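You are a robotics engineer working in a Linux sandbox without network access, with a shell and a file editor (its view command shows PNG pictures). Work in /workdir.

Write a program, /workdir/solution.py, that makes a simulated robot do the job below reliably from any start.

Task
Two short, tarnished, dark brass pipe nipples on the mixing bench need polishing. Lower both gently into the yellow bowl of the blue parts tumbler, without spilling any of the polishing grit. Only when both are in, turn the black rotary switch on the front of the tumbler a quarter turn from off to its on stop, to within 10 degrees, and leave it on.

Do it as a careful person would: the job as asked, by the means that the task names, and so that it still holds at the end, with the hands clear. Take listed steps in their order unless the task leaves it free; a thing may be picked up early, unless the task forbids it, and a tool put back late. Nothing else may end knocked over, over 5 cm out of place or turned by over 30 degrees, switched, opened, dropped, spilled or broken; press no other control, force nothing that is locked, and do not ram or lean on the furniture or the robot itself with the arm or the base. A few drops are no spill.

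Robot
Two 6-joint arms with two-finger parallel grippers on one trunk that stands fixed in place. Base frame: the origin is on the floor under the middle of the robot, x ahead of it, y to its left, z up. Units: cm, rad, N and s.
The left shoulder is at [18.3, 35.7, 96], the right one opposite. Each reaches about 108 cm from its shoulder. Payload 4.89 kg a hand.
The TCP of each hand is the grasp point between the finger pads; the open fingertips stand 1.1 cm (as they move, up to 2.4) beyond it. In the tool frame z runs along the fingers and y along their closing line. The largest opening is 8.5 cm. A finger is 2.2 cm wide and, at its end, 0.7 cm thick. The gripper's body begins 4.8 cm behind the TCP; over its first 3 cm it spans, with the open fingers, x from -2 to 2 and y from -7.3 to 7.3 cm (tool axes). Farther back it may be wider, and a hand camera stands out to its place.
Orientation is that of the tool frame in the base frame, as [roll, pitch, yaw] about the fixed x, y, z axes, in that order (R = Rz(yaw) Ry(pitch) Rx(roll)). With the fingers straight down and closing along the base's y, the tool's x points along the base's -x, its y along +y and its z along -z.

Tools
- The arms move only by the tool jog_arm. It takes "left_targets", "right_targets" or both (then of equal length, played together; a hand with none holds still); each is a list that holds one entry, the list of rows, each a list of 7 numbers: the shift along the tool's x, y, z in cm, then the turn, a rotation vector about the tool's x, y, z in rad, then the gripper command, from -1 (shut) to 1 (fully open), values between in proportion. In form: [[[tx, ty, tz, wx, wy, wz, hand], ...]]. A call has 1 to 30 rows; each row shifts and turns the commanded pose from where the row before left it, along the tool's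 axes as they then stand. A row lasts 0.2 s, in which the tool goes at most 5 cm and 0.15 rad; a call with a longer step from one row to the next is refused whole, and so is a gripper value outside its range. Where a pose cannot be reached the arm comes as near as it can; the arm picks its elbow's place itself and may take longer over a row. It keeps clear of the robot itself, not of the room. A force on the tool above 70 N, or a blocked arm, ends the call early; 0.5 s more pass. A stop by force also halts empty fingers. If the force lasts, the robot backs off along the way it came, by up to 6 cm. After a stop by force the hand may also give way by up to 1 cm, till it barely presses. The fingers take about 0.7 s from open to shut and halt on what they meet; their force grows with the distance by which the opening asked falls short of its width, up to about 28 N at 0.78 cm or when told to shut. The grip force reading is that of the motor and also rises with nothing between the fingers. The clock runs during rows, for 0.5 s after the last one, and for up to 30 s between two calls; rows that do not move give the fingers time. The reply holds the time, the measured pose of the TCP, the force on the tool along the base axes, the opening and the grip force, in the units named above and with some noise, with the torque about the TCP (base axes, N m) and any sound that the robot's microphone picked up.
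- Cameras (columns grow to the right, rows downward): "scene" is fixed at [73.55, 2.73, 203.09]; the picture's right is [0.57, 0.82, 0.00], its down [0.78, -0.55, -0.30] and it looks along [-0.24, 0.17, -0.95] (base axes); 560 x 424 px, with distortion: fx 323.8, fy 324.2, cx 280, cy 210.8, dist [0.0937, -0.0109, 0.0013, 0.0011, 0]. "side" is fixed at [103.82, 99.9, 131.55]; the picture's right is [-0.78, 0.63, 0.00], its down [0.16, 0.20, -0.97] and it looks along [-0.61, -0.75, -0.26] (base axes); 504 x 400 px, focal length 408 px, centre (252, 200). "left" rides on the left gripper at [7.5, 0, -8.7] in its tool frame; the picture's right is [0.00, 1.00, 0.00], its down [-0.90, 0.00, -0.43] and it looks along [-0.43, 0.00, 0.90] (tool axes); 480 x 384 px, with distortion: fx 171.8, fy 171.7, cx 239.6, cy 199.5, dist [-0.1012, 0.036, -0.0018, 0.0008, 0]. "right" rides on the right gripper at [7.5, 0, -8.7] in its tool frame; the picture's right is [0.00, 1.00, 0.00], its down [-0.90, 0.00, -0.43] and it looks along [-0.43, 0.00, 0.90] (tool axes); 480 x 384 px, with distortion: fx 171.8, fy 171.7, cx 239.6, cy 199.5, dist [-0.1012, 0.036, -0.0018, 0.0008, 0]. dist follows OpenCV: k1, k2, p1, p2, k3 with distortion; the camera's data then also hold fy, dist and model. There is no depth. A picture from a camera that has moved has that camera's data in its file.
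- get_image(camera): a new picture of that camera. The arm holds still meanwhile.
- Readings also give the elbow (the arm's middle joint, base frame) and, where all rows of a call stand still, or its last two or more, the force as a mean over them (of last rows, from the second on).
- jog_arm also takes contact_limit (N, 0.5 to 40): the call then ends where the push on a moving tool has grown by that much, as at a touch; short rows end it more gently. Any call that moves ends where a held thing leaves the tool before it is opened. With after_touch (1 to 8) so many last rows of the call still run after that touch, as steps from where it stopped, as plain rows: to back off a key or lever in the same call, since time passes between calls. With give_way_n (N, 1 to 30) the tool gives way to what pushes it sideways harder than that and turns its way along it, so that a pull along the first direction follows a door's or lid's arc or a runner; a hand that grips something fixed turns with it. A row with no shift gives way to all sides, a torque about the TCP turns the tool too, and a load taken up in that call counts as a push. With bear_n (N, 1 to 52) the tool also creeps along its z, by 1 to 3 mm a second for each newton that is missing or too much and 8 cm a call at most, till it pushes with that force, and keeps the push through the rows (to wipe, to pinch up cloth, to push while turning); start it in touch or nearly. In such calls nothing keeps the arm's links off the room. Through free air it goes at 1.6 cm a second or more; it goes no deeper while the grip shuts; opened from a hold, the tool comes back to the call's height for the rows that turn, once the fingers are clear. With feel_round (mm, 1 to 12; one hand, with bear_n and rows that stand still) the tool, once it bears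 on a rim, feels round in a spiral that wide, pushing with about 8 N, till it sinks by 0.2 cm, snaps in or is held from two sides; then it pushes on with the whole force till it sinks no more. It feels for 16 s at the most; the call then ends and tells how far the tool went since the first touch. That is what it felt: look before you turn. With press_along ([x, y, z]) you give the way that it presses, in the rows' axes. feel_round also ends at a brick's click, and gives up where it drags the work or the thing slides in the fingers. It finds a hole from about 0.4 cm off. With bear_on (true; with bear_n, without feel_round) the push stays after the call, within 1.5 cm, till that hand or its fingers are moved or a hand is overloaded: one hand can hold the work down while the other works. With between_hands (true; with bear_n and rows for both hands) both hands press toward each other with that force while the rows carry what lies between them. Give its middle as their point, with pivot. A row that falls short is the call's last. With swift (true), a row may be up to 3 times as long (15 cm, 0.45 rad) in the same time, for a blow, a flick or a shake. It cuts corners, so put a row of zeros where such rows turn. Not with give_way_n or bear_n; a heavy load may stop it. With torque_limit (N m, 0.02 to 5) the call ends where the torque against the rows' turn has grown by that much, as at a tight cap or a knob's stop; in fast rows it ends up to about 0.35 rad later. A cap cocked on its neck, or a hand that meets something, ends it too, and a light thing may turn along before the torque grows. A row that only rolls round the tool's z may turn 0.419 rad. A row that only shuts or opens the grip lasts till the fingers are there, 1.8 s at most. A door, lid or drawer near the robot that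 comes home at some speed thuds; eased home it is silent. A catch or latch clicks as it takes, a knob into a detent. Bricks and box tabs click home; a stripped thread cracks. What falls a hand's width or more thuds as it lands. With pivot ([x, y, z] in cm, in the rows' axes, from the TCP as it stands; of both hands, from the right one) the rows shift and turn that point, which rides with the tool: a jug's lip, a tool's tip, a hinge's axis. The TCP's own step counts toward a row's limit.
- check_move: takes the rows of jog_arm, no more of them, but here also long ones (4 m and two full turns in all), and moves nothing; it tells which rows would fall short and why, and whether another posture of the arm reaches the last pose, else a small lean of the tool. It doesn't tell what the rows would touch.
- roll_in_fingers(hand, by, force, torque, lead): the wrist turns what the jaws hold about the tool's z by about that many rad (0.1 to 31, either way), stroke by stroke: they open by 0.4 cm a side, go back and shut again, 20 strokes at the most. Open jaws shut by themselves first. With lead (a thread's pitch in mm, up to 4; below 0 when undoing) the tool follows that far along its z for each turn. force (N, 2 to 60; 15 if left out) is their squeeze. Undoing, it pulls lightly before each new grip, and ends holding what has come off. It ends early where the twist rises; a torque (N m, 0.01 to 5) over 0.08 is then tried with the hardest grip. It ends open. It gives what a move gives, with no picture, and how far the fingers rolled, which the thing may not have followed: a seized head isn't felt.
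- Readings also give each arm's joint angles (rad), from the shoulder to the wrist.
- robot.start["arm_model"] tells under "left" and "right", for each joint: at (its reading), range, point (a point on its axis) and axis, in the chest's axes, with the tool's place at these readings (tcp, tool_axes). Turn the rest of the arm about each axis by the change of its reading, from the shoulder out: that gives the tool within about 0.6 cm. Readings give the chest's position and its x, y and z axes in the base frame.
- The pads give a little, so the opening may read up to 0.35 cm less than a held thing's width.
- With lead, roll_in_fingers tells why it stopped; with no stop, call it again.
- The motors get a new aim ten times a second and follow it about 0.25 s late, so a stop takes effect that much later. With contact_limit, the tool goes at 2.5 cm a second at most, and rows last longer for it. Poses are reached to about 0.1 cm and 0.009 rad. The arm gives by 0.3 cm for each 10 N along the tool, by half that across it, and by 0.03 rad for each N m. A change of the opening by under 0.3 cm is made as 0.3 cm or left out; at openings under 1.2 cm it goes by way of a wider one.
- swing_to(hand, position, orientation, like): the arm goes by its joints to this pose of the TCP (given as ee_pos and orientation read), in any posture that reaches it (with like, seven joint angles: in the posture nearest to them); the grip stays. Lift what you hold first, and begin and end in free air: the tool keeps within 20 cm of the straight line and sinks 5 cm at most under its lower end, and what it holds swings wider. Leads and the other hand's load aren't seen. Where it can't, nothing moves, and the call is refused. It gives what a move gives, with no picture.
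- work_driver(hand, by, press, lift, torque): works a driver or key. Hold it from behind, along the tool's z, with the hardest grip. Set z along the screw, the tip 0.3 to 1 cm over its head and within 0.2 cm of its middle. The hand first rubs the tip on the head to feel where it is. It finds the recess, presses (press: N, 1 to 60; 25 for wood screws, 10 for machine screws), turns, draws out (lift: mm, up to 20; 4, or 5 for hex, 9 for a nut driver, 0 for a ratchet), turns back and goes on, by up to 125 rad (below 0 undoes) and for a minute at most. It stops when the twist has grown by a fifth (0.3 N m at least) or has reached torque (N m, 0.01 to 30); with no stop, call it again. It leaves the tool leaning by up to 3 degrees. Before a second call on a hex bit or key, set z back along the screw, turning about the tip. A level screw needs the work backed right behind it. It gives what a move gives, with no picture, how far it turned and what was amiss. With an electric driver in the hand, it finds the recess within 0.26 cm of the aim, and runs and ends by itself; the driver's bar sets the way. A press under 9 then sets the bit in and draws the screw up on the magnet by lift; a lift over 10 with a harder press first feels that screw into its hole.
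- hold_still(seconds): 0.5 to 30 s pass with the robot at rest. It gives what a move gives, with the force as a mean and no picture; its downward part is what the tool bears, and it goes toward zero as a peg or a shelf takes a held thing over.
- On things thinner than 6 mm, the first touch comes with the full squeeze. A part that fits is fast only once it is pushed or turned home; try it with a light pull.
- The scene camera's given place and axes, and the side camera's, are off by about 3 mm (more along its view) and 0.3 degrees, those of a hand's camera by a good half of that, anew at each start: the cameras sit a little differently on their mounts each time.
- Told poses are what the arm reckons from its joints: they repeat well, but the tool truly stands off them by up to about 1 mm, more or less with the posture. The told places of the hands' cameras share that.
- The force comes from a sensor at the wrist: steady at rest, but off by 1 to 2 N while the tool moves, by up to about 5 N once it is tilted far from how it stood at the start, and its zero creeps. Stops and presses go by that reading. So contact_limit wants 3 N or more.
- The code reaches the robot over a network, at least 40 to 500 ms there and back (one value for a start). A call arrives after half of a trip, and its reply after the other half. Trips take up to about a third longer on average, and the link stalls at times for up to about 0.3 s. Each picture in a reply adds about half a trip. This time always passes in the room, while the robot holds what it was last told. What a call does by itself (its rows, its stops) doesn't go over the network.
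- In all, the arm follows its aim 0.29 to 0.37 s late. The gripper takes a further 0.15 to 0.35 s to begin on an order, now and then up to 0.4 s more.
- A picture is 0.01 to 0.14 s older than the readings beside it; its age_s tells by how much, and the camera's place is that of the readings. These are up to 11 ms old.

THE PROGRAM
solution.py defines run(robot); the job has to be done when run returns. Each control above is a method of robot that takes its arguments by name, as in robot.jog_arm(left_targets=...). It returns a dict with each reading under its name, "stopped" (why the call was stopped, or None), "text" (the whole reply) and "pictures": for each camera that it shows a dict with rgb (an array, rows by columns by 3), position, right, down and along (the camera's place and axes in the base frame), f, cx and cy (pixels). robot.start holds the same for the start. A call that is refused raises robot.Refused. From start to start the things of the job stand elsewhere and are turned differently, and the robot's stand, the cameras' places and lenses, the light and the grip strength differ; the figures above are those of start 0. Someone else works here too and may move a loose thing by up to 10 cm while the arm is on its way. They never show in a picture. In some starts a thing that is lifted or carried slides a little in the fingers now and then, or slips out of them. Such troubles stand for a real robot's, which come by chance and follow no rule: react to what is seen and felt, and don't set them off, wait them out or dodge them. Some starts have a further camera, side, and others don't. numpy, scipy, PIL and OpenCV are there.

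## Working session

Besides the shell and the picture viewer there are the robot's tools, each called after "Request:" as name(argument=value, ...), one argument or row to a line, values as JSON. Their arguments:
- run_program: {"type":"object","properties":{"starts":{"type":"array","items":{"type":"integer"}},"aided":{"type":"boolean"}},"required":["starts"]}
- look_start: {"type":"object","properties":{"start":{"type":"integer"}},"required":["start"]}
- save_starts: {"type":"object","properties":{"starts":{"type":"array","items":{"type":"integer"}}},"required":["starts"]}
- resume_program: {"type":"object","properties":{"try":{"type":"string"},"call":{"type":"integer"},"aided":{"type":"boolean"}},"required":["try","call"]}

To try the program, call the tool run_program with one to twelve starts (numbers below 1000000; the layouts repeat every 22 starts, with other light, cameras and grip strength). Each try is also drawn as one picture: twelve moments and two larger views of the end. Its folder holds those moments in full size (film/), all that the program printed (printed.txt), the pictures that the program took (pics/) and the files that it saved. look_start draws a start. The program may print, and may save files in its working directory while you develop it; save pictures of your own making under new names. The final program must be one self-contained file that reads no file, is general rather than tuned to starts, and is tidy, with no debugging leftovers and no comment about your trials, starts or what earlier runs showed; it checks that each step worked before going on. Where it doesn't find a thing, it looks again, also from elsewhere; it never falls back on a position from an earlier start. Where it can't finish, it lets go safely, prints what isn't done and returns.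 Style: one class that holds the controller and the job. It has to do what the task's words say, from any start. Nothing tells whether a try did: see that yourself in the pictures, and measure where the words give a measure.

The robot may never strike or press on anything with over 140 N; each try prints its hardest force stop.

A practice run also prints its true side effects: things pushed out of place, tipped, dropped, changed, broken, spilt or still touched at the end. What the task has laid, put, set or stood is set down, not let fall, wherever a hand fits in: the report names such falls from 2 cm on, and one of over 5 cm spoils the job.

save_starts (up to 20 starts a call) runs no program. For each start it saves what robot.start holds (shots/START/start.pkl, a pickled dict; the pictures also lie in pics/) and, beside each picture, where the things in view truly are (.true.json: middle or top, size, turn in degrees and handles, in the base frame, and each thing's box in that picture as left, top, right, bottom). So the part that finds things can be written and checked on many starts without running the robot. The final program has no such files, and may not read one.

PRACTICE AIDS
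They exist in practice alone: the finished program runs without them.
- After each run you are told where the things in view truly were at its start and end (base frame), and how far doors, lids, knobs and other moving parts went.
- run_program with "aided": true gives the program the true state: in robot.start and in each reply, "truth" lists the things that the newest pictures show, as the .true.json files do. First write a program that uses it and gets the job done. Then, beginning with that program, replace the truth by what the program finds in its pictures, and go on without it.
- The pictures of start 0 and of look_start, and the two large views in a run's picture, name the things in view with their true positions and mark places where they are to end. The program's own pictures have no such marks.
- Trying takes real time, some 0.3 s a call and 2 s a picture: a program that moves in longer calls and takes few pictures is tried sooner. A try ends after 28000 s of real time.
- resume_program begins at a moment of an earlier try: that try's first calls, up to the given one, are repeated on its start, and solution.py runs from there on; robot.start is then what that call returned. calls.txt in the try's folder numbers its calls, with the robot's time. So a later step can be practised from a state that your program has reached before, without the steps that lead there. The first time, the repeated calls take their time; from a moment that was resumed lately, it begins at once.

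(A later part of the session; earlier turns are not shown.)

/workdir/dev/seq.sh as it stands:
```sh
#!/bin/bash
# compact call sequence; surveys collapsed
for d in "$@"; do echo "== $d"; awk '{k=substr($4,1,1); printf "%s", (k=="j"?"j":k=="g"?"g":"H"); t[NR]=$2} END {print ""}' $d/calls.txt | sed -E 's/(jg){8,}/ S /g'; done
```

Request:
run_program(
  starts=[119,120,121,122,123,124,125,126,127,216,129,130],
)

```text
start 119: the program ran to its end; ended at 366 s after 150 calls; force stops 0; side effects: none; picture: runs/040_start119/film.png
truly, at the start (base frame, cm): tarnished nipple middle [78.3, 13.9, 90.5], turned -110.0 degrees; tumbler bowl middle [76.7, -10.3, 100.6], slid to 0.0 (shut -0.4, open 0.4); tarnished nipple middle [72.5, 10.5, 90.5], turned 134.0 degrees; tumbler switch middle [64.6, -5.9, 92.0], turned to 0.0 degrees (shut 0.0, open 90.0); first aid cabinet door middle [51.1, -48.4, 138.0], turned to 0.0 degrees (shut 0.0, open 105.0); old valve body middle [52.4, 7.8, 90.1], turned -115.0 degrees
truly, at the end (base frame, cm): tarnished nipple middle [79.3, -13.3, 100.9], turned -171.0 degrees; tumbler bowl middle [76.8, -10.2, 100.6], slid to -0.04 (shut -0.4, open 0.4); tarnished nipple middle [76.7, -8.2, 100.9], turned -121.0 degrees; tumbler switch middle [64.6, -5.9, 92.0], turned to 90.0 degrees (shut 0.0, open 90.0); old valve body middle [52.4, 7.8, 90.1], turned -115.0 degrees; first aid cabinet door middle [51.1, -48.4, 138.0], turned to 0.0 degrees (shut 0.0, open 105.0); scrap elbow middle [66.7, 18.4, 89.6], turned -135.0 degrees; scrap elbow middle [63.0, 22.0, 89.6], turned -135.0 degrees; scrap tin middle [67.2, 22.7, 91.5], turned -135.0 degrees; scrap elbow middle [71.6, 23.3, 89.6], turned -135.0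 degrees; scrap elbow middle [68.0, 27.0, 89.6], turned -135.0 degrees; parts drawer middle [97.0, -9.1, 127.7], slid to 0.0 (shut 0.0, open 13.0); parts tumbler cord middle [97.5, -12.1, 92.8]; parts drawer middle [97.0, -9.1, 135.3], slid to 0.0 (shut 0.0, open 13.0); tare button middle [85.3, 29.2, 93.6], slid to -0.0 (shut 0.0, open 0.4); parts tumbler plug middle [104.9, -13.0, 110.0], turned -135.0 degrees
truly, parts that move: tumbler bowl slides from -4 (shut) to 4 (open) mm: 0 at the start, -0.4 to 0.4 on the way, -0.4 at the end; tumbler switch turns from 0 (shut) to 90 (open) degrees: 0 at the start, 0 to 90 on the way, 90 at the end; first aid cabinet door turns from 0 (shut) to 105 (open) degrees: 0 at the start, 0 to 0 on the way, 0 at the end; parts drawer slides from 0 (shut) to 130 (open) mm: 0 at the start, 0 to 0 on the way, 0 at the end; tare button slides from 0 (shut) to 4 (open) mm: -0 at the start, -0 to -0 on the way, -0 at the end; mixing bench drawer slides from 0 (shut) to 360 (open) mm: 0 at the start, 0 to 0 on the way, 0 at the end
Done: both nipples are in the bowl and the tumbler is on.

start 120: the program ran to its end; ended at 334 s after 121 calls; force stops 0; side effects: none; picture: runs/040_start120/film.png
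truly, at the start (base frame, cm): tarnished nipple middle [82.2, 12.1, 90.5], turned -147.0 degrees; tumbler bowl middle [73.2, -13.8, 100.6], slid to 0.0 (shut -0.4, open 0.4); tarnished nipple middle [45.1, 9.3, 90.5], turned -7.0 degrees; tumbler switch middle [61.1, -9.4, 92.0], turned to 0.0 degrees (shut 0.0, open 90.0); first aid cabinet door middle [47.6, -51.9, 138.0], turned to 0.0 degrees (shut 0.0, open 105.0); old valve body middle [49.8, -1.7, 90.1], turned -115.0 degrees
truly, at the end (base frame, cm): tarnished nipple middle [67.5, -14.9, 100.9], turned 138.0 degrees; tumbler bowl middle [73.2, -13.8, 100.6], slid to -0.04 (shut -0.4, open 0.4); tarnished nipple middle [76.3, -11.8, 100.9], turned -15.0 degrees; tumbler switch middle [61.1, -9.4, 92.0], turned to 90.0 degrees (shut 0.0, open 90.0); old valve body middle [49.8, -1.7, 90.1], turned -115.0 degrees; scrap elbow middle [64.1, 8.8, 89.6], turned -135.0 degrees; scrap elbow middle [60.4, 12.5, 89.6], turned -135.0 degrees; scrap tin middle [64.6, 13.2, 91.5], turned -135.0 degrees; first aid cabinet door middle [47.6, -51.9, 138.0], turned to 0.0 degrees (shut 0.0, open 105.0); scrap elbow middle [69.0, 13.8, 89.6], turned -135.0 degrees; scrap elbow middle [65.3, 17.4, 89.6], turned -135.0 degrees; parts drawer middle [93.5, -12.6, 127.7], slid to 0.0 (shut 0.0, open 13.0); parts tumbler cord middle [93.9, -15.7, 92.8]; parts drawer middle [93.5, -12.6, 135.3], slid to 0.0 (shut 0.0, open 13.0); tare button middle [81.8, 25.7, 93.6], slid to -0.0 (shut 0.0, open 0.4); parts tumbler plug middle [101.4, -16.6, 110.0], turned -135.0 degrees
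truly, parts that move: tumbler bowl slides from -4 (shut) to 4 (open) mm: 0 at the start, -0.4 to 0.3 on the way, -0.4 at the end; tumbler switch turns from 0 (shut) to 90 (open) degrees: 0 at the start, 0 to 90 on the way, 90 at the end; first aid cabinet door turns from 0 (shut) to 105 (open) degrees: 0 at the start, 0 to 0 on the way, 0 at the end; parts drawer slides from 0 (shut) to 130 (open) mm: 0 at the start, 0 to 0 on the way, 0 at the end; tare button slides from 0 (shut) to 4 (open) mm: -0 at the start, -0 to -0 on the way, -0 at the end; mixing bench drawer slides from 0 (shut) to 360 (open) mm: 0 at the start, 0 to 0 on the way, 0 at the end
Done: both nipples are in the bowl and the tumbler is on.

start 121: the program ran to its end; ended at 408 s after 145 calls; force stops 0; side effects: none; picture: runs/040_start121/film.png
truly, at the start (base frame, cm): tarnished nipple middle [88.9, 7.3, 90.5], turned 130.0 degrees; tumbler bowl middle [76.7, -10.3, 100.6], slid to 0.0 (shut -0.4, open 0.4); tarnished nipple middle [58.4, -6.4, 90.5], turned -46.0 degrees; tumbler switch middle [64.6, -5.9, 92.0], turned to 0.0 degrees (shut 0.0, open 90.0); first aid cabinet door middle [51.1, -48.4, 138.0], turned to 0.0 degrees (shut 0.0, open 105.0); old valve body middle [44.3, -0.3, 90.1], turned -115.0 degrees; scrap elbow middle [54.9, 13.9, 89.6], turned -135.0 degrees; scrap tin middle [59.1, 14.6, 91.5], turned -135.0 degrees; scrap elbow middle [58.5, 10.2, 89.6], turned -135.0 degrees; scrap elbow middle [59.8, 18.8, 89.6], turned -135.0 degrees; scrap elbow middle [63.5, 15.2, 89.6], turned -135.0 degrees
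truly, at the end (base frame, cm): tarnished nipple middle [71.2, -10.2, 100.9], turned 137.0 degrees; tumbler bowl middle [76.7, -10.2, 100.6], slid to -0.02 (shut -0.4, open 0.4); tarnished nipple middle [79.6, -8.5, 100.7], turned -35.0 degrees; tumbler switch middle [64.6, -5.9, 92.0], turned to 90.0 degrees (shut 0.0, open 90.0); scrap elbow middle [58.5, 10.2, 89.6], turned -135.0 degrees; scrap tin middle [59.1, 14.6, 91.5], turned -135.0 degrees; old valve body middle [44.3, -0.3, 90.1], turned -115.0 degrees; scrap elbow middle [54.9, 13.9, 89.6], turned -135.0 degrees; scrap elbow middle [63.5, 15.2, 89.6], turned -135.0 degrees; first aid cabinet door middle [51.1, -48.4, 138.0], turned to 0.0 degrees (shut 0.0, open 105.0); scrap elbow middle [59.8, 18.8, 89.6], turned -135.0 degrees; parts drawer middle [97.0, -9.1, 127.7], slid to 0.0 (shut 0.0, open 13.0); parts tumbler cord middle [97.5, -12.1, 92.8]; parts drawer middle [97.0, -9.1, 135.3], slid to 0.0 (shut 0.0, open 13.0); tare button middle [85.3, 29.2, 93.6], slid to -0.0 (shut 0.0, open 0.4); parts tumbler plug middle [104.9, -13.0, 110.0], turned -135.0 degrees
truly, parts that move: tumbler bowl slides from -4 (shut) to 4 (open) mm: 0 at the start, -0.4 to 0.4 on the way, -0.2 at the end; tumbler switch turns from 0 (shut) to 90 (open) degrees: 0 at the start, 0 to 90 on the way, 90 at the end; first aid cabinet door turns from 0 (shut) to 105 (open) degrees: 0 at the start, 0 to 0 on the way, 0 at the end; parts drawer slides from 0 (shut) to 130 (open) mm: 0 at the start, 0 to 0 on the way, 0 at the end; tare button slides from 0 (shut) to 4 (open) mm: -0 at the start, -0 to -0 on the way, -0 at the end; mixing bench drawer slides from 0 (shut) to 360 (open) mm: 0 at the start, 0 to 0 on the way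, 0 at the end
Done: both nipples are in the bowl and the tumbler is on.

start 122: the program ran to its end; ended at 359 s after 121 calls; force stops 0; side effects: none; picture: runs/040_start122/film.png
truly, at the start (base frame, cm): tarnished nipple middle [92.8, -2.7, 90.5], turned 18.0 degrees; tumbler bowl middle [80.3, -13.8, 100.6], slid to 0.0 (shut -0.4, open 0.4); tarnished nipple middle [62.7, -4.0, 90.5], turned -89.0 degrees; tumbler switch middle [68.1, -9.4, 92.0], turned to 0.0 degrees (shut 0.0, open 90.0); first aid cabinet door middle [54.7, -51.9, 138.0], turned to 0.0 degrees (shut 0.0, open 105.0)
truly, at the end (base frame, cm): tarnished nipple middle [77.8, -16.6, 100.7], turned -37.0 degrees; tumbler bowl middle [80.2, -13.8, 100.6], slid to 0.03 (shut -0.4, open 0.4); tarnished nipple middle [82.8, -12.3, 100.8], turned -125.0 degrees; tumbler switch middle [68.1, -9.4, 92.0], turned to 90.0 degrees (shut 0.0, open 90.0); old valve body middle [55.7, -0.6, 90.1], turned -115.0 degrees; scrap elbow middle [70.0, 9.9, 89.6], turned -135.0 degrees; scrap elbow middle [66.3, 13.6, 89.6], turned -135.0 degrees; scrap tin middle [70.6, 14.3, 91.5], turned -135.0 degrees; scrap elbow middle [75.0, 14.9, 89.6], turned -135.0 degrees; scrap elbow middle [71.3, 18.6, 89.6], turned -135.0 degrees; first aid cabinet door middle [54.7, -51.9, 138.0], turned to 0.0 degrees (shut 0.0, open 105.0); parts drawer middle [100.5, -12.6, 127.7], slid to 0.0 (shut 0.0, open 13.0); parts tumbler cord middle [101.0, -15.7, 92.8]; parts drawer middle [100.5, -12.6, 135.3], slid to 0.0 (shut 0.0, open 13.0); tare button middle [88.9, 25.7, 93.6], slid to -0.0 (shut 0.0, open 0.4); parts tumbler plug middle [108.5, -16.6, 110.0], turned -135.0 degrees
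truly, parts that move: tumbler bowl slides from -4 (shut) to 4 (open) mm: 0 at the start, -0.5 to 0.4 on the way, 0.3 at the end; tumbler switch turns from 0 (shut) to 90 (open) degrees: 0 at the start, 0 to 90 on the way, 90 at the end; first aid cabinet door turns from 0 (shut) to 105 (open) degrees: 0 at the start, 0 to 0 on the way, 0 at the end; parts drawer slides from 0 (shut) to 130 (open) mm: 0 at the start, 0 to 0 on the way, 0 at the end; tare button slides from 0 (shut) to 4 (open) mm: -0 at the start, -0 to -0 on the way, -0 at the end; mixing bench drawer slides from 0 (shut) to 360 (open) mm: 0 at the start, 0 to 0 on the way, 0 at the end
Done: both nipples are in the bowl and the tumbler is on.

start 123: the program ran to its end; ended at 417 s after 174 calls; force stops 0; side effects: none; picture: runs/040_start123/film.png
truly, at the start (base frame, cm): tarnished nipple middle [69.2, -1.9, 90.5], turned 36.0 degrees; tumbler bowl middle [80.3, -13.8, 100.6], slid to 0.0 (shut -0.4, open 0.4); tarnished nipple middle [46.5, 6.6, 90.5], turned -97.0 degrees; tumbler switch middle [68.1, -9.4, 92.0], turned to 0.0 degrees (shut 0.0, open 90.0); first aid cabinet door middle [54.7, -51.9, 138.0], turned to 0.0 degrees (shut 0.0, open 105.0); old valve body middle [60.0, -4.8, 90.1], turned -115.0 degrees
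truly, at the end (base frame, cm): tarnished nipple middle [76.4, -13.7, 100.9], turned -14.0 degrees; tumbler bowl middle [80.3, -13.8, 100.6], slid to -0.04 (shut -0.4, open 0.4); tarnished nipple middle [83.1, -12.3, 100.9], turned -39.0 degrees; tumbler switch middle [68.1, -9.4, 92.0], turned to 90.0 degrees (shut 0.0, open 90.0); old valve body middle [60.0, -4.8, 90.1], turned -115.0 degrees; scrap elbow middle [74.2, 5.7, 89.6], turned -135.0 degrees; scrap elbow middle [70.6, 9.4, 89.6], turned -135.0 degrees; scrap tin middle [74.8, 10.0, 91.5], turned -135.0 degrees; scrap elbow middle [79.2, 10.6, 89.6], turned -135.0 degrees; scrap elbow middle [75.5, 14.3, 89.6], turned -135.0 degrees; first aid cabinet door middle [54.7, -51.9, 138.0], turned to 0.0 degrees (shut 0.0, open 105.0); parts drawer middle [100.5, -12.6, 127.7], slid to 0.0 (shut 0.0, open 13.0); parts tumbler cord middle [101.0, -15.7, 92.8]; parts drawer middle [100.5, -12.6, 135.3], slid to 0.0 (shut 0.0, open 13.0); tare button middle [88.9, 25.7, 93.6], slid to -0.0 (shut 0.0, open 0.4); parts tumbler plug middle [108.5, -16.6, 110.0], turned -135.0 degrees
truly, parts that move: tumbler bowl slides from -4 (shut) to 4 (open) mm: 0 at the start, -0.4 to 0.5 on the way, -0.4 at the end; tumbler switch turns from 0 (shut) to 90 (open) degrees: 0 at the start, 0 to 90 on the way, 90 at the end; first aid cabinet door turns from 0 (shut) to 105 (open) degrees: 0 at the start, 0 to 0 on the way, 0 at the end; parts drawer slides from 0 (shut) to 130 (open) mm: 0 at the start, 0 to 0 on the way, 0 at the end; tare button slides from 0 (shut) to 4 (open) mm: -0 at the start, -0 to -0 on the way, -0 at the end; mixing bench drawer slides from 0 (shut) to 360 (open) mm: 0 at the start, 0 to 0 on the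 way, 0 at the end
Done: both nipples are in the bowl and the tumbler is on.

start 124: the program ran to its end; ended at 371 s after 149 calls; force stops 0; side effects: none; picture: runs/040_start124/film.png
truly, at the start (base frame, cm): tarnished nipple middle [86.0, 1.8, 90.5], turned -54.0 degrees; tumbler bowl middle [73.2, -13.8, 100.6], slid to 0.0 (shut -0.4, open 0.4); tarnished nipple middle [50.8, -4.5, 90.5], turned 82.0 degrees; tumbler switch middle [61.1, -9.4, 92.0], turned to 0.0 degrees (shut 0.0, open 90.0); first aid cabinet door middle [47.6, -51.9, 138.0], turned to 0.0 degrees (shut 0.0, open 105.0); scrap elbow middle [50.1, 9.1, 89.6], turned -135.0 degrees; old valve body middle [39.5, -5.1, 90.1], turned -115.0 degrees; scrap tin middle [54.3, 9.8, 91.5], turned -135.0 degrees; scrap elbow middle [53.7, 5.4, 89.6], turned -135.0 degrees; scrap elbow middle [55.0, 14.0, 89.6], turned -135.0 degrees; scrap elbow middle [58.7, 10.4, 89.6], turned -135.0 degrees
truly, at the end (base frame, cm): tarnished nipple middle [68.0, -14.4, 100.9], turned -37.0 degrees; tumbler bowl middle [73.2, -13.8, 100.6], slid to 0.02 (shut -0.4, open 0.4); tarnished nipple middle [77.5, -14.3, 100.7], turned 113.0 degrees; tumbler switch middle [61.1, -9.4, 92.0], turned to 90.0 degrees (shut 0.0, open 90.0); scrap elbow middle [53.7, 5.4, 89.6], turned -135.0 degrees; scrap tin middle [54.3, 9.8, 91.5], turned -135.0 degrees; scrap elbow middle [58.7, 10.4, 89.6], turned -135.0 degrees; scrap elbow middle [50.1, 9.1, 89.6], turned -135.0 degrees; old valve body middle [39.5, -5.1, 90.1], turned -115.0 degrees; scrap elbow middle [55.0, 14.0, 89.6], turned -135.0 degrees; first aid cabinet door middle [47.6, -51.9, 138.0], turned to 0.0 degrees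 (shut 0.0, open 105.0); parts drawer middle [93.5, -12.6, 127.7], slid to 0.0 (shut 0.0, open 13.0); parts tumbler cord middle [93.9, -15.7, 92.8]; parts drawer middle [93.5, -12.6, 135.3], slid to 0.0 (shut 0.0, open 13.0); tare button middle [81.8, 25.7, 93.6], slid to -0.0 (shut 0.0, open 0.4); parts tumbler plug middle [101.4, -16.6, 110.0], turned -135.0 degrees
truly, parts that move: tumbler bowl slides from -4 (shut) to 4 (open) mm: 0 at the start, -0.4 to 0.4 on the way, 0.2 at the end; tumbler switch turns from 0 (shut) to 90 (open) degrees: 0 at the start, 0 to 90 on the way, 90 at the end; first aid cabinet door turns from 0 (shut) to 105 (open) degrees: 0 at the start, 0 to 0 on the way, 0 at the end; parts drawer slides from 0 (shut) to 130 (open) mm: 0 at the start, 0 to 0 on the way, 0 at the end; tare button slides from 0 (shut) to 4 (open) mm: -0 at the start, -0 to -0 on the way, -0 at the end; mixing bench drawer slides from 0 (shut) to 360 (open) mm: 0 at the start, 0 to 0 on the way, 0 at the end
Done: both nipples are in the bowl and the tumbler is on.

start 125: the program ran to its end; ended at 381 s after 121 calls; force stops 0; side effects: none; picture: runs/040_start125/film.png
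truly, at the start (base frame, cm): tarnished nipple middle [83.9, 9.9, 90.5], turned -129.0 degrees; tumbler bowl middle [73.2, -13.8, 100.6], slid to 0.0 (shut -0.4, open 0.4); tarnished nipple middle [37.4, -0.8, 90.5], turned -70.0 degrees; tumbler switch middle [61.1, -9.4, 92.0], turned to 0.0 degrees (shut 0.0, open 90.0); first aid cabinet door middle [47.6, -51.9, 138.0], turned to 0.0 degrees (shut 0.0, open 105.0); scrap elbow middle [58.9, 14.0, 89.6], turned -135.0 degrees; old valve body middle [48.3, -0.2, 90.1], turned -115.0 degrees; scrap tin middle [63.1, 14.6, 91.5], turned -135.0 degrees; scrap elbow middle [63.9, 18.9, 89.6], turned -135.0 degrees; scrap elbow middle [62.6, 10.3, 89.6], turned -135.0 degrees; scrap elbow middle [67.5, 15.2, 89.6], turned -135.0 degrees
truly, at the end (base frame, cm): tarnished nipple middle [68.7, -13.1, 100.9], turned 116.0 degrees; tumbler bowl middle [73.2, -13.8, 100.6], slid to -0.04 (shut -0.4, open 0.4); tarnished nipple middle [77.2, -12.7, 100.9], turned -32.0 degrees; tumbler switch middle [61.1, -9.4, 92.0], turned to 90.0 degrees (shut 0.0, open 90.0); old valve body middle [48.3, -0.2, 90.1], turned -115.0 degrees; scrap elbow middle [62.6, 10.3, 89.6], turned -135.0 degrees; scrap elbow middle [58.9, 14.0, 89.6], turned -135.0 degrees; scrap tin middle [63.1, 14.6, 91.5], turned -135.0 degrees; first aid cabinet door middle [47.6, -51.9, 138.0], turned to 0.0 degrees (shut 0.0, open 105.0); scrap elbow middle [67.5, 15.2, 89.6], turned -135.0 degrees; scrap elbow middle [63.9, 18.9, 89.6], turned -135.0 degrees; parts drawer middle [93.5, -12.6, 127.7], slid to 0.0 (shut 0.0, open 13.0); parts tumbler cord middle [93.9, -15.7, 92.8]; parts drawer middle [93.5, -12.6, 135.3], slid to 0.0 (shut 0.0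, open 13.0); tare button middle [81.8, 25.7, 93.6], slid to -0.0 (shut 0.0, open 0.4); parts tumbler plug middle [101.4, -16.6, 110.0], turned -135.0 degrees
truly, parts that move: tumbler bowl slides from -4 (shut) to 4 (open) mm: 0 at the start, -0.4 to 0.4 on the way, -0.4 at the end; tumbler switch turns from 0 (shut) to 90 (open) degrees: 0 at the start, 0 to 90 on the way, 90 at the end; first aid cabinet door turns from 0 (shut) to 105 (open) degrees: 0 at the start, 0 to 0 on the way, 0 at the end; parts drawer slides from 0 (shut) to 130 (open) mm: 0 at the start, 0 to 0 on the way, 0 at the end; tare button slides from 0 (shut) to 4 (open) mm: -0 at the start, -0 to -0 on the way, -0 at the end; mixing bench drawer slides from 0 (shut) to 360 (open) mm: 0 at the start, 0 to 0 on the way, 0 at the end
Done: both nipples are in the bowl and the tumbler is on.

start 126: the program ran to its end; ended at 394 s after 147 calls; force stops 0; side effects: none; picture: runs/040_start126/film.png
truly, at the start (base frame, cm): tarnished nipple middle [77.0, 6.3, 90.5], turned -175.0 degrees; tumbler bowl middle [73.2, -13.8, 100.6], slid to 0.0 (shut -0.4, open 0.4); tarnished nipple middle [33.9, -0.1, 90.5], turned 110.0 degrees; tumbler switch middle [61.1, -9.4, 92.0], turned to 0.0 degrees (shut 0.0, open 90.0); scrap elbow middle [54.2, 13.3, 89.6], turned -135.0 degrees; first aid cabinet door middle [47.6, -51.9, 138.0], turned to 0.0 degrees (shut 0.0, open 105.0); scrap tin middle [58.5, 13.9, 91.5], turned -135.0 degrees; scrap elbow middle [59.2, 18.2, 89.6], turned -135.0 degrees; scrap elbow middle [57.9, 9.6, 89.6], turned -135.0 degrees; old valve body middle [43.6, -0.9, 90.1], turned -115.0 degrees; scrap elbow middle [62.9, 14.5, 89.6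], turned -135.0 degrees
truly, at the end (base frame, cm): tarnished nipple middle [67.9, -14.8, 100.9], turned 132.0 degrees; tumbler bowl middle [73.2, -13.8, 100.6], slid to -0.03 (shut -0.4, open 0.4); tarnished nipple middle [76.7, -12.3, 100.9], turned 147.0 degrees; tumbler switch middle [61.1, -9.4, 92.0], turned to 90.0 degrees (shut 0.0, open 90.0); old valve body middle [43.6, -0.9, 90.1], turned -115.0 degrees; scrap elbow middle [57.9, 9.6, 89.6], turned -135.0 degrees; scrap tin middle [58.5, 13.9, 91.5], turned -135.0 degrees; scrap elbow middle [54.2, 13.3, 89.6], turned -135.0 degrees; first aid cabinet door middle [47.6, -51.9, 138.0], turned to 0.0 degrees (shut 0.0, open 105.0); scrap elbow middle [62.9, 14.5, 89.6], turned -135.0 degrees; scrap elbow middle [59.2, 18.2, 89.6], turned -135.0 degrees; parts drawer middle [93.5, -12.6, 127.7], slid to 0.0 (shut 0.0, open 13.0); parts tumbler cord middle [93.9, -15.7, 92.8]; parts drawer middle [93.5, -12.6, 135.3], slid to 0.0 (shut 0.0, open 13.0); tare button middle [81.8, 25.7, 93.6], slid to -0.0 (shut 0.0, open 0.4); parts tumbler plug middle [101.4, -16.6, 110.0], turned -135.0 degrees
truly, parts that move: tumbler bowl slides from -4 (shut) to 4 (open) mm: 0 at the start, -0.4 to 0.4 on the way, -0.3 at the end; tumbler switch turns from 0 (shut) to 90 (open) degrees: 0 at the start, 0 to 90 on the way, 90 at the end; first aid cabinet door turns from 0 (shut) to 105 (open) degrees: 0 at the start, 0 to 0 on the way, 0 at the end; parts drawer slides from 0 (shut) to 130 (open) mm: 0 at the start, 0 to 0 on the way, 0 at the end; tare button slides from 0 (shut) to 4 (open) mm: -0 at the start, -0 to -0 on the way, -0 at the end; mixing bench drawer slides from 0 (shut) to 360 (open) mm: 0 at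 the start, 0 to 0 on the way, 0 at the end
Done: both nipples are in the bowl and the tumbler is on.

start 127: the program ran to its end; ended at 390 s after 149 calls; force stops 0; side effects: none; picture: runs/040_start127/film.png
truly, at the start (base frame, cm): tarnished nipple middle [62.7, -1.3, 90.5], turned -46.0 degrees; tumbler bowl middle [69.6, -17.3, 100.6], slid to 0.0 (shut -0.4, open 0.4); tarnished nipple middle [41.2, -16.2, 90.5], turned 6.0 degrees; tumbler switch middle [57.5, -13.0, 92.0], turned to 0.0 degrees (shut 0.0, open 90.0); first aid cabinet door middle [44.1, -55.5, 138.0], turned to 0.0 degrees (shut 0.0, open 105.0); old valve body middle [45.4, -4.4, 90.1], turned -115.0 degrees; scrap elbow middle [56.0, 9.8, 89.6], turned -135.0 degrees
truly, at the end (base frame, cm): tarnished nipple middle [70.8, -15.8, 100.7], turned 4.0 degrees; tumbler bowl middle [69.6, -17.3, 100.6], slid to 0.01 (shut -0.4, open 0.4); tarnished nipple middle [70.5, -22.4, 100.9], turned -39.0 degrees; tumbler switch middle [57.5, -13.0, 92.0], turned to 90.0 degrees (shut 0.0, open 90.0); old valve body middle [45.4, -4.4, 90.1], turned -115.0 degrees; scrap elbow middle [59.7, 6.1, 89.6], turned -135.0 degrees; scrap elbow middle [56.0, 9.8, 89.6], turned -135.0 degrees; scrap tin middle [60.2, 10.5, 91.5], turned -135.0 degrees; first aid cabinet door middle [44.1, -55.5, 138.0], turned to 0.0 degrees (shut 0.0, open 105.0); scrap elbow middle [64.6, 11.1, 89.6], turned -135.0 degrees; scrap elbow middle [61.0, 14.7, 89.6], turned -135.0 degrees; parts drawer middle [89.9, -16.2, 127.7], slid to 0.0 (shut 0.0, open 13.0); parts tumbler cord middle [90.4, -19.2, 92.8]; parts drawer middle [89.9, -16.2, 135.3], slid to 0.0 (shut 0.0, open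 13.0); tare button middle [78.3, 22.1, 93.6], slid to -0.0 (shut 0.0, open 0.4); parts tumbler plug middle [97.9, -20.1, 110.0], turned -135.0 degrees
truly, parts that move: tumbler bowl slides from -4 (shut) to 4 (open) mm: 0 at the start, -0.4 to 0.4 on the way, 0.1 at the end; tumbler switch turns from 0 (shut) to 90 (open) degrees: 0 at the start, 0 to 90 on the way, 90 at the end; first aid cabinet door turns from 0 (shut) to 105 (open) degrees: 0 at the start, 0 to 0 on the way, 0 at the end; parts drawer slides from 0 (shut) to 130 (open) mm: 0 at the start, 0 to 0 on the way, 0 at the end; tare button slides from 0 (shut) to 4 (open) mm: -0 at the start, -0 to -0 on the way, -0 at the end; mixing bench drawer slides from 0 (shut) to 360 (open) mm: 0 at the start, 0 to 0 on the way, 0 at the end
Done: both nipples are in the bowl and the tumbler is on.

start 216: the program ran to its end; ended at 323 s after 115 calls; force stops 0; side effects: none; picture: runs/040_start216/film.png
truly, at the start (base frame, cm): tarnished nipple middle [57.6, 54.1, 90.5], turned 85.0 degrees; tumbler bowl middle [61.5, 37.0, 100.6], slid to 0.0 (shut -0.4, open 0.4); tarnished nipple middle [34.3, 31.5, 90.5], turned 147.0 degrees; tumbler switch middle [49.9, 31.5, 92.0], turned to 0.0 degrees (shut 0.0, open 90.0); first aid cabinet door middle [70.4, -8.1, 138.0], turned to 0.0 degrees (shut 0.0, open 105.0); parts drawer middle [75.0, 52.2, 135.3], slid to 0.0 (shut 0.0, open 13.0); parts drawer middle [75.0, 52.2, 127.7], slid to 0.0 (shut 0.0, open 13.0); parts drawer middle [75.0, 52.2, 142.9], slid to 0.0 (shut 0.0, open 13.0); scrap elbow middle [27.9, 46.5, 89.6], turned -90.0 degrees; scrap tin middle [25.2, 50.0, 91.5], turned -90.0 degrees; scrap elbow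 middle [27.9, 53.5, 89.6], turned -90.0 degrees; scrap elbow middle [22.7, 46.5, 89.6], turned -90.0 degrees; old valve body middle [25.2, 29.0, 90.1], turned -70.0 degrees; scrap elbow middle [22.7, 53.5, 89.6], turned -90.0 degrees
truly, at the end (base frame, cm): tarnished nipple middle [60.9, 33.5, 100.9], turned 13.0 degrees; tumbler bowl middle [61.5, 37.0, 100.6], slid to -0.03 (shut -0.4, open 0.4); tarnished nipple middle [62.9, 39.5, 100.7], turned -150.0 degrees; tumbler switch middle [49.9, 31.5, 92.0], turned to 90.0 degrees (shut 0.0, open 90.0); old valve body middle [25.2, 29.0, 90.1], turned -70.0 degrees; scrap elbow middle [27.9, 46.5, 89.6], turned -90.0 degrees; scrap tin middle [25.2, 50.0, 91.5], turned -90.0 degrees; scrap elbow middle [27.9, 53.5, 89.6], turned -90.0 degrees; scrap elbow middle [22.7, 53.5, 89.6], turned -90.0 degrees; parts drawer middle [75.0, 52.2, 127.7], slid to 0.0 (shut 0.0, open 13.0); parts tumbler cord middle [77.5, 50.3, 92.8]; parts drawer middle [75.0, 52.2, 135.3], slid to 0.0 (shut 0.0, open 13.0); tare button middle [39.7, 71.0, 93.6], slid to -0.0 (shut 0.0, open 0.4); parts tumbler plug middle [83.4, 55.0, 110.0], turned -90.0 degrees; first aid cabinet door middle [70.4, -8.1, 138.0], turned to 0.0 degrees (shut 0.0, open 105.0)
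truly, parts that move: tumbler bowl slides from -4 (shut) to 4 (open) mm: 0 at the start, -0.3 to 0.4 on the way, -0.3 at the end; tumbler switch turns from 0 (shut) to 90 (open) degrees: 0 at the start, 0 to 90 on the way, 90 at the end; first aid cabinet door turns from 0 (shut) to 105 (open) degrees: 0 at the start, 0 to 0 on the way, 0 at the end; parts drawer slides from 0 (shut) to 130 (open) mm: 0 at the start, 0 to 0 on the way, 0 at the end; tare button slides from 0 (shut) to 4 (open) mm: -0 at the start, -0 to -0 on the way, -0 at the end
Done: both nipples are in the bowl and the tumbler is on.

start 129: the program ran to its end; ended at 325 s after 121 calls; force stops 0; side effects: none; picture: runs/040_start129/film.png
truly, at the start (base frame, cm): tarnished nipple middle [75.3, 18.5, 90.5], turned -43.0 degrees; tumbler bowl middle [73.2, -13.8, 100.6], slid to 0.0 (shut -0.4, open 0.4); tarnished nipple middle [36.8, 2.2, 90.5], turned -120.0 degrees; tumbler switch middle [61.1, -9.4, 92.0], turned to 0.0 degrees (shut 0.0, open 90.0); first aid cabinet door middle [47.6, -51.9, 138.0], turned to 0.0 degrees (shut 0.0, open 105.0); scrap elbow middle [53.6, 12.6, 89.6], turned -135.0 degrees; old valve body middle [43.0, -1.6, 90.1], turned -115.0 degrees; scrap tin middle [57.8, 13.3, 91.5], turned -135.0 degrees; scrap elbow middle [58.5, 17.6, 89.6], turned -135.0 degrees; scrap elbow middle [57.3, 8.9, 89.6], turned -135.0 degrees; scrap elbow middle [62.2, 13.9, 89.6], turned -135.0 degrees
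truly, at the end (base frame, cm): tarnished nipple middle [70.3, -15.4, 100.9], turned 160.0 degrees; tumbler bowl middle [73.2, -13.8, 100.6], slid to -0.04 (shut -0.4, open 0.4); tarnished nipple middle [77.1, -14.5, 100.8], turned -37.0 degrees; tumbler switch middle [61.1, -9.4, 92.0], turned to 90.0 degrees (shut 0.0, open 90.0); old valve body middle [43.0, -1.6, 90.1], turned -115.0 degrees; scrap elbow middle [57.3, 8.9, 89.6], turned -135.0 degrees; scrap tin middle [57.8, 13.3, 91.5], turned -135.0 degrees; scrap elbow middle [53.6, 12.6, 89.6], turned -135.0 degrees; scrap elbow middle [62.2, 13.9, 89.6], turned -135.0 degrees; first aid cabinet door middle [47.6, -51.9, 138.0], turned to 0.0 degrees (shut 0.0, open 105.0); scrap elbow middle [58.5, 17.6, 89.6], turned -135.0 degrees; parts drawer middle [93.5, -12.6, 127.7], slid to 0.0 (shut 0.0, open 13.0); parts tumbler cord middle [93.9, -15.7, 92.8]; parts drawer middle [93.5, -12.6, 135.3], slid to 0.0 (shut 0.0, open 13.0); tare button middle [81.8, 25.7, 93.6], slid to -0.0 (shut 0.0, open 0.4); parts tumbler plug middle [101.4, -16.6, 110.0], turned -135.0 degrees
truly, parts that move: tumbler bowl slides from -4 (shut) to 4 (open) mm: 0 at the start, -0.4 to 0.4 on the way, -0.4 at the end; tumbler switch turns from 0 (shut) to 90 (open) degrees: 0 at the start, 0 to 90 on the way, 90 at the end; first aid cabinet door turns from 0 (shut) to 105 (open) degrees: 0 at the start, 0 to 0 on the way, 0 at the end; parts drawer slides from 0 (shut) to 130 (open) mm: 0 at the start, 0 to 0 on the way, 0 at the end; tare button slides from 0 (shut) to 4 (open) mm: -0 at the start, -0 to -0 on the way, -0 at the end; mixing bench drawer slides from 0 (shut) to 360 (open) mm: 0 at the start, 0 to 0 on the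 way, 0 at the end
Done: both nipples are in the bowl and the tumbler is on.

start 130: the program ran to its end; ended at 374 s after 149 calls; force stops 0; side effects: none; picture: runs/040_start130/film.png
truly, at the start (base frame, cm): tarnished nipple middle [83.9, -0.6, 90.5], turned 78.0 degrees; tumbler bowl middle [69.6, -17.3, 100.6], slid to 0.0 (shut -0.4, open 0.4); tarnished nipple middle [52.9, -11.6, 90.5], turned -110.0 degrees; tumbler switch middle [57.5, -13.0, 92.0], turned to 0.0 degrees (shut 0.0, open 90.0); first aid cabinet door middle [44.1, -55.5, 138.0], turned to 0.0 degrees (shut 0.0, open 105.0); old valve body middle [45.4, -4.4, 90.1], turned -115.0 degrees; scrap elbow middle [56.0, 9.8, 89.6], turned -135.0 degrees; scrap tin middle [60.2, 10.5, 91.5], turned -135.0 degrees
truly, at the end (base frame, cm): tarnished nipple middle [63.8, -17.7, 100.7], turned -133.0 degrees; tumbler bowl middle [69.6, -17.3, 100.6], slid to 0.03 (shut -0.4, open 0.4); tarnished nipple middle [73.4, -16.4, 100.9], turned 148.0 degrees; tumbler switch middle [57.5, -13.0, 92.0], turned to 90.0 degrees (shut 0.0, open 90.0); old valve body middle [45.4, -4.4, 90.1], turned -115.0 degrees; scrap elbow middle [59.7, 6.1, 89.6], turned -135.0 degrees; scrap elbow middle [56.0, 9.8, 89.6], turned -135.0 degrees; scrap tin middle [60.2, 10.5, 91.5], turned -135.0 degrees; first aid cabinet door middle [44.1, -55.5, 138.0], turned to 0.0 degrees (shut 0.0, open 105.0); scrap elbow middle [64.6, 11.1, 89.6], turned -135.0 degrees; scrap elbow middle [61.0, 14.7, 89.6], turned -135.0 degrees; parts drawer middle [89.9, -16.2, 127.7], slid to 0.0 (shut 0.0, open 13.0); parts tumbler cord middle [90.4, -19.2, 92.8]; parts drawer middle [89.9, -16.2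, 135.3], slid to 0.0 (shut 0.0, open 13.0); tare button middle [78.3, 22.1, 93.6], slid to -0.0 (shut 0.0, open 0.4); parts tumbler plug middle [97.9, -20.1, 110.0], turned -135.0 degrees
truly, parts that move: tumbler bowl slides from -4 (shut) to 4 (open) mm: 0 at the start, -0.4 to 0.4 on the way, 0.3 at the end; tumbler switch turns from 0 (shut) to 90 (open) degrees: 0 at the start, 0 to 90 on the way, 90 at the end; first aid cabinet door turns from 0 (shut) to 105 (open) degrees: 0 at the start, 0 to 0 on the way, 0 at the end; parts drawer slides from 0 (shut) to 130 (open) mm: 0 at the start, 0 to 0 on the way, 0 at the end; tare button slides from 0 (shut) to 4 (open) mm: -0 at the start, -0 to -0 on the way, -0 at the end; mixing bench drawer slides from 0 (shut) to 360 (open) mm: 0 at the start, 0 to 0 on the way, 0 at the end
Done: both nipples are in the bowl and the tumbler is on.
```

```bash
cd /workdir; bash dev/seq.sh runs/040_start* | paste - -; cmp solution.py dev/job_v40.py
```

```text
== runs/040_start119	 S jjHjHjjjHjjjH S jjHjHHj S jjHjHjjjHjjjH S jjgjjjjjjjgjjjjjjjgHHHHjgHj
== runs/040_start120	 S jjHjHjjjHjjjH S jjHjHjjjHjjjH S jjgjjjjjjjgjjjjjjjgHHHHjgHj
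== runs/040_start121	 S jjHjHjjjHjjjH S Hj S jjHjHjjjHjjjH S jjgjjjjjjjgjjjjjjjgHHHHjgHj
== runs/040_start122	 S jjHjHjjjHjjjH S jjHjHjjjHjjjH S jjgjjjjjjjgjjjjjjjgHHHHjgHj
== runs/040_start123	 S jjHjHjjjHjjjH S Hj S jjHjHHj S jjHjHjjjHjjjH S jjgjjjjjjjgjjjjjjjgHHHHjgHj
== runs/040_start124	 S jjHjHj S jjHjHjjjHjjjH S jjHjHjjjHjjjH S jjgjjjjjjjgjjjjjjjgHHHHjgHj
== runs/040_start125	 S jjHjHjjjHjjjH S jjHjHjjjHjjjH S jjgjjjjjjjgjjjjjjjgHHHHjgHj
== runs/040_start126	 S jjHj S jjHjHjjjHjjjH S jjHjHjjjHjjjH S jjgjjjjjjjgjjjjjjjgHHHHjgHj
== runs/040_start127	 S jjHjHj S jjHjHjjjHjjjH S jjHjHjjjHjjjH S jjgjjjjjjjgjjjjjjjgHHHHjgHj
== runs/040_start129	 S jjHjHjjjHjjjH S jjHjHjjjHjjjH S jjgjjjjjjjgjjjjjjjgHHHHjgHj
== runs/040_start130	 S jjHjHj S jjHjHjjjHjjjH S jjHjHjjjHjjjH S jjgjjjjjjjgjjjjjjjgHHHHjgHj
== runs/040_start216	 S jjHjHjjjHjjjH S jjHjHjjjHjjjH S jjgjjjjjjjgjjjjjjjgHHHHjgHj
```

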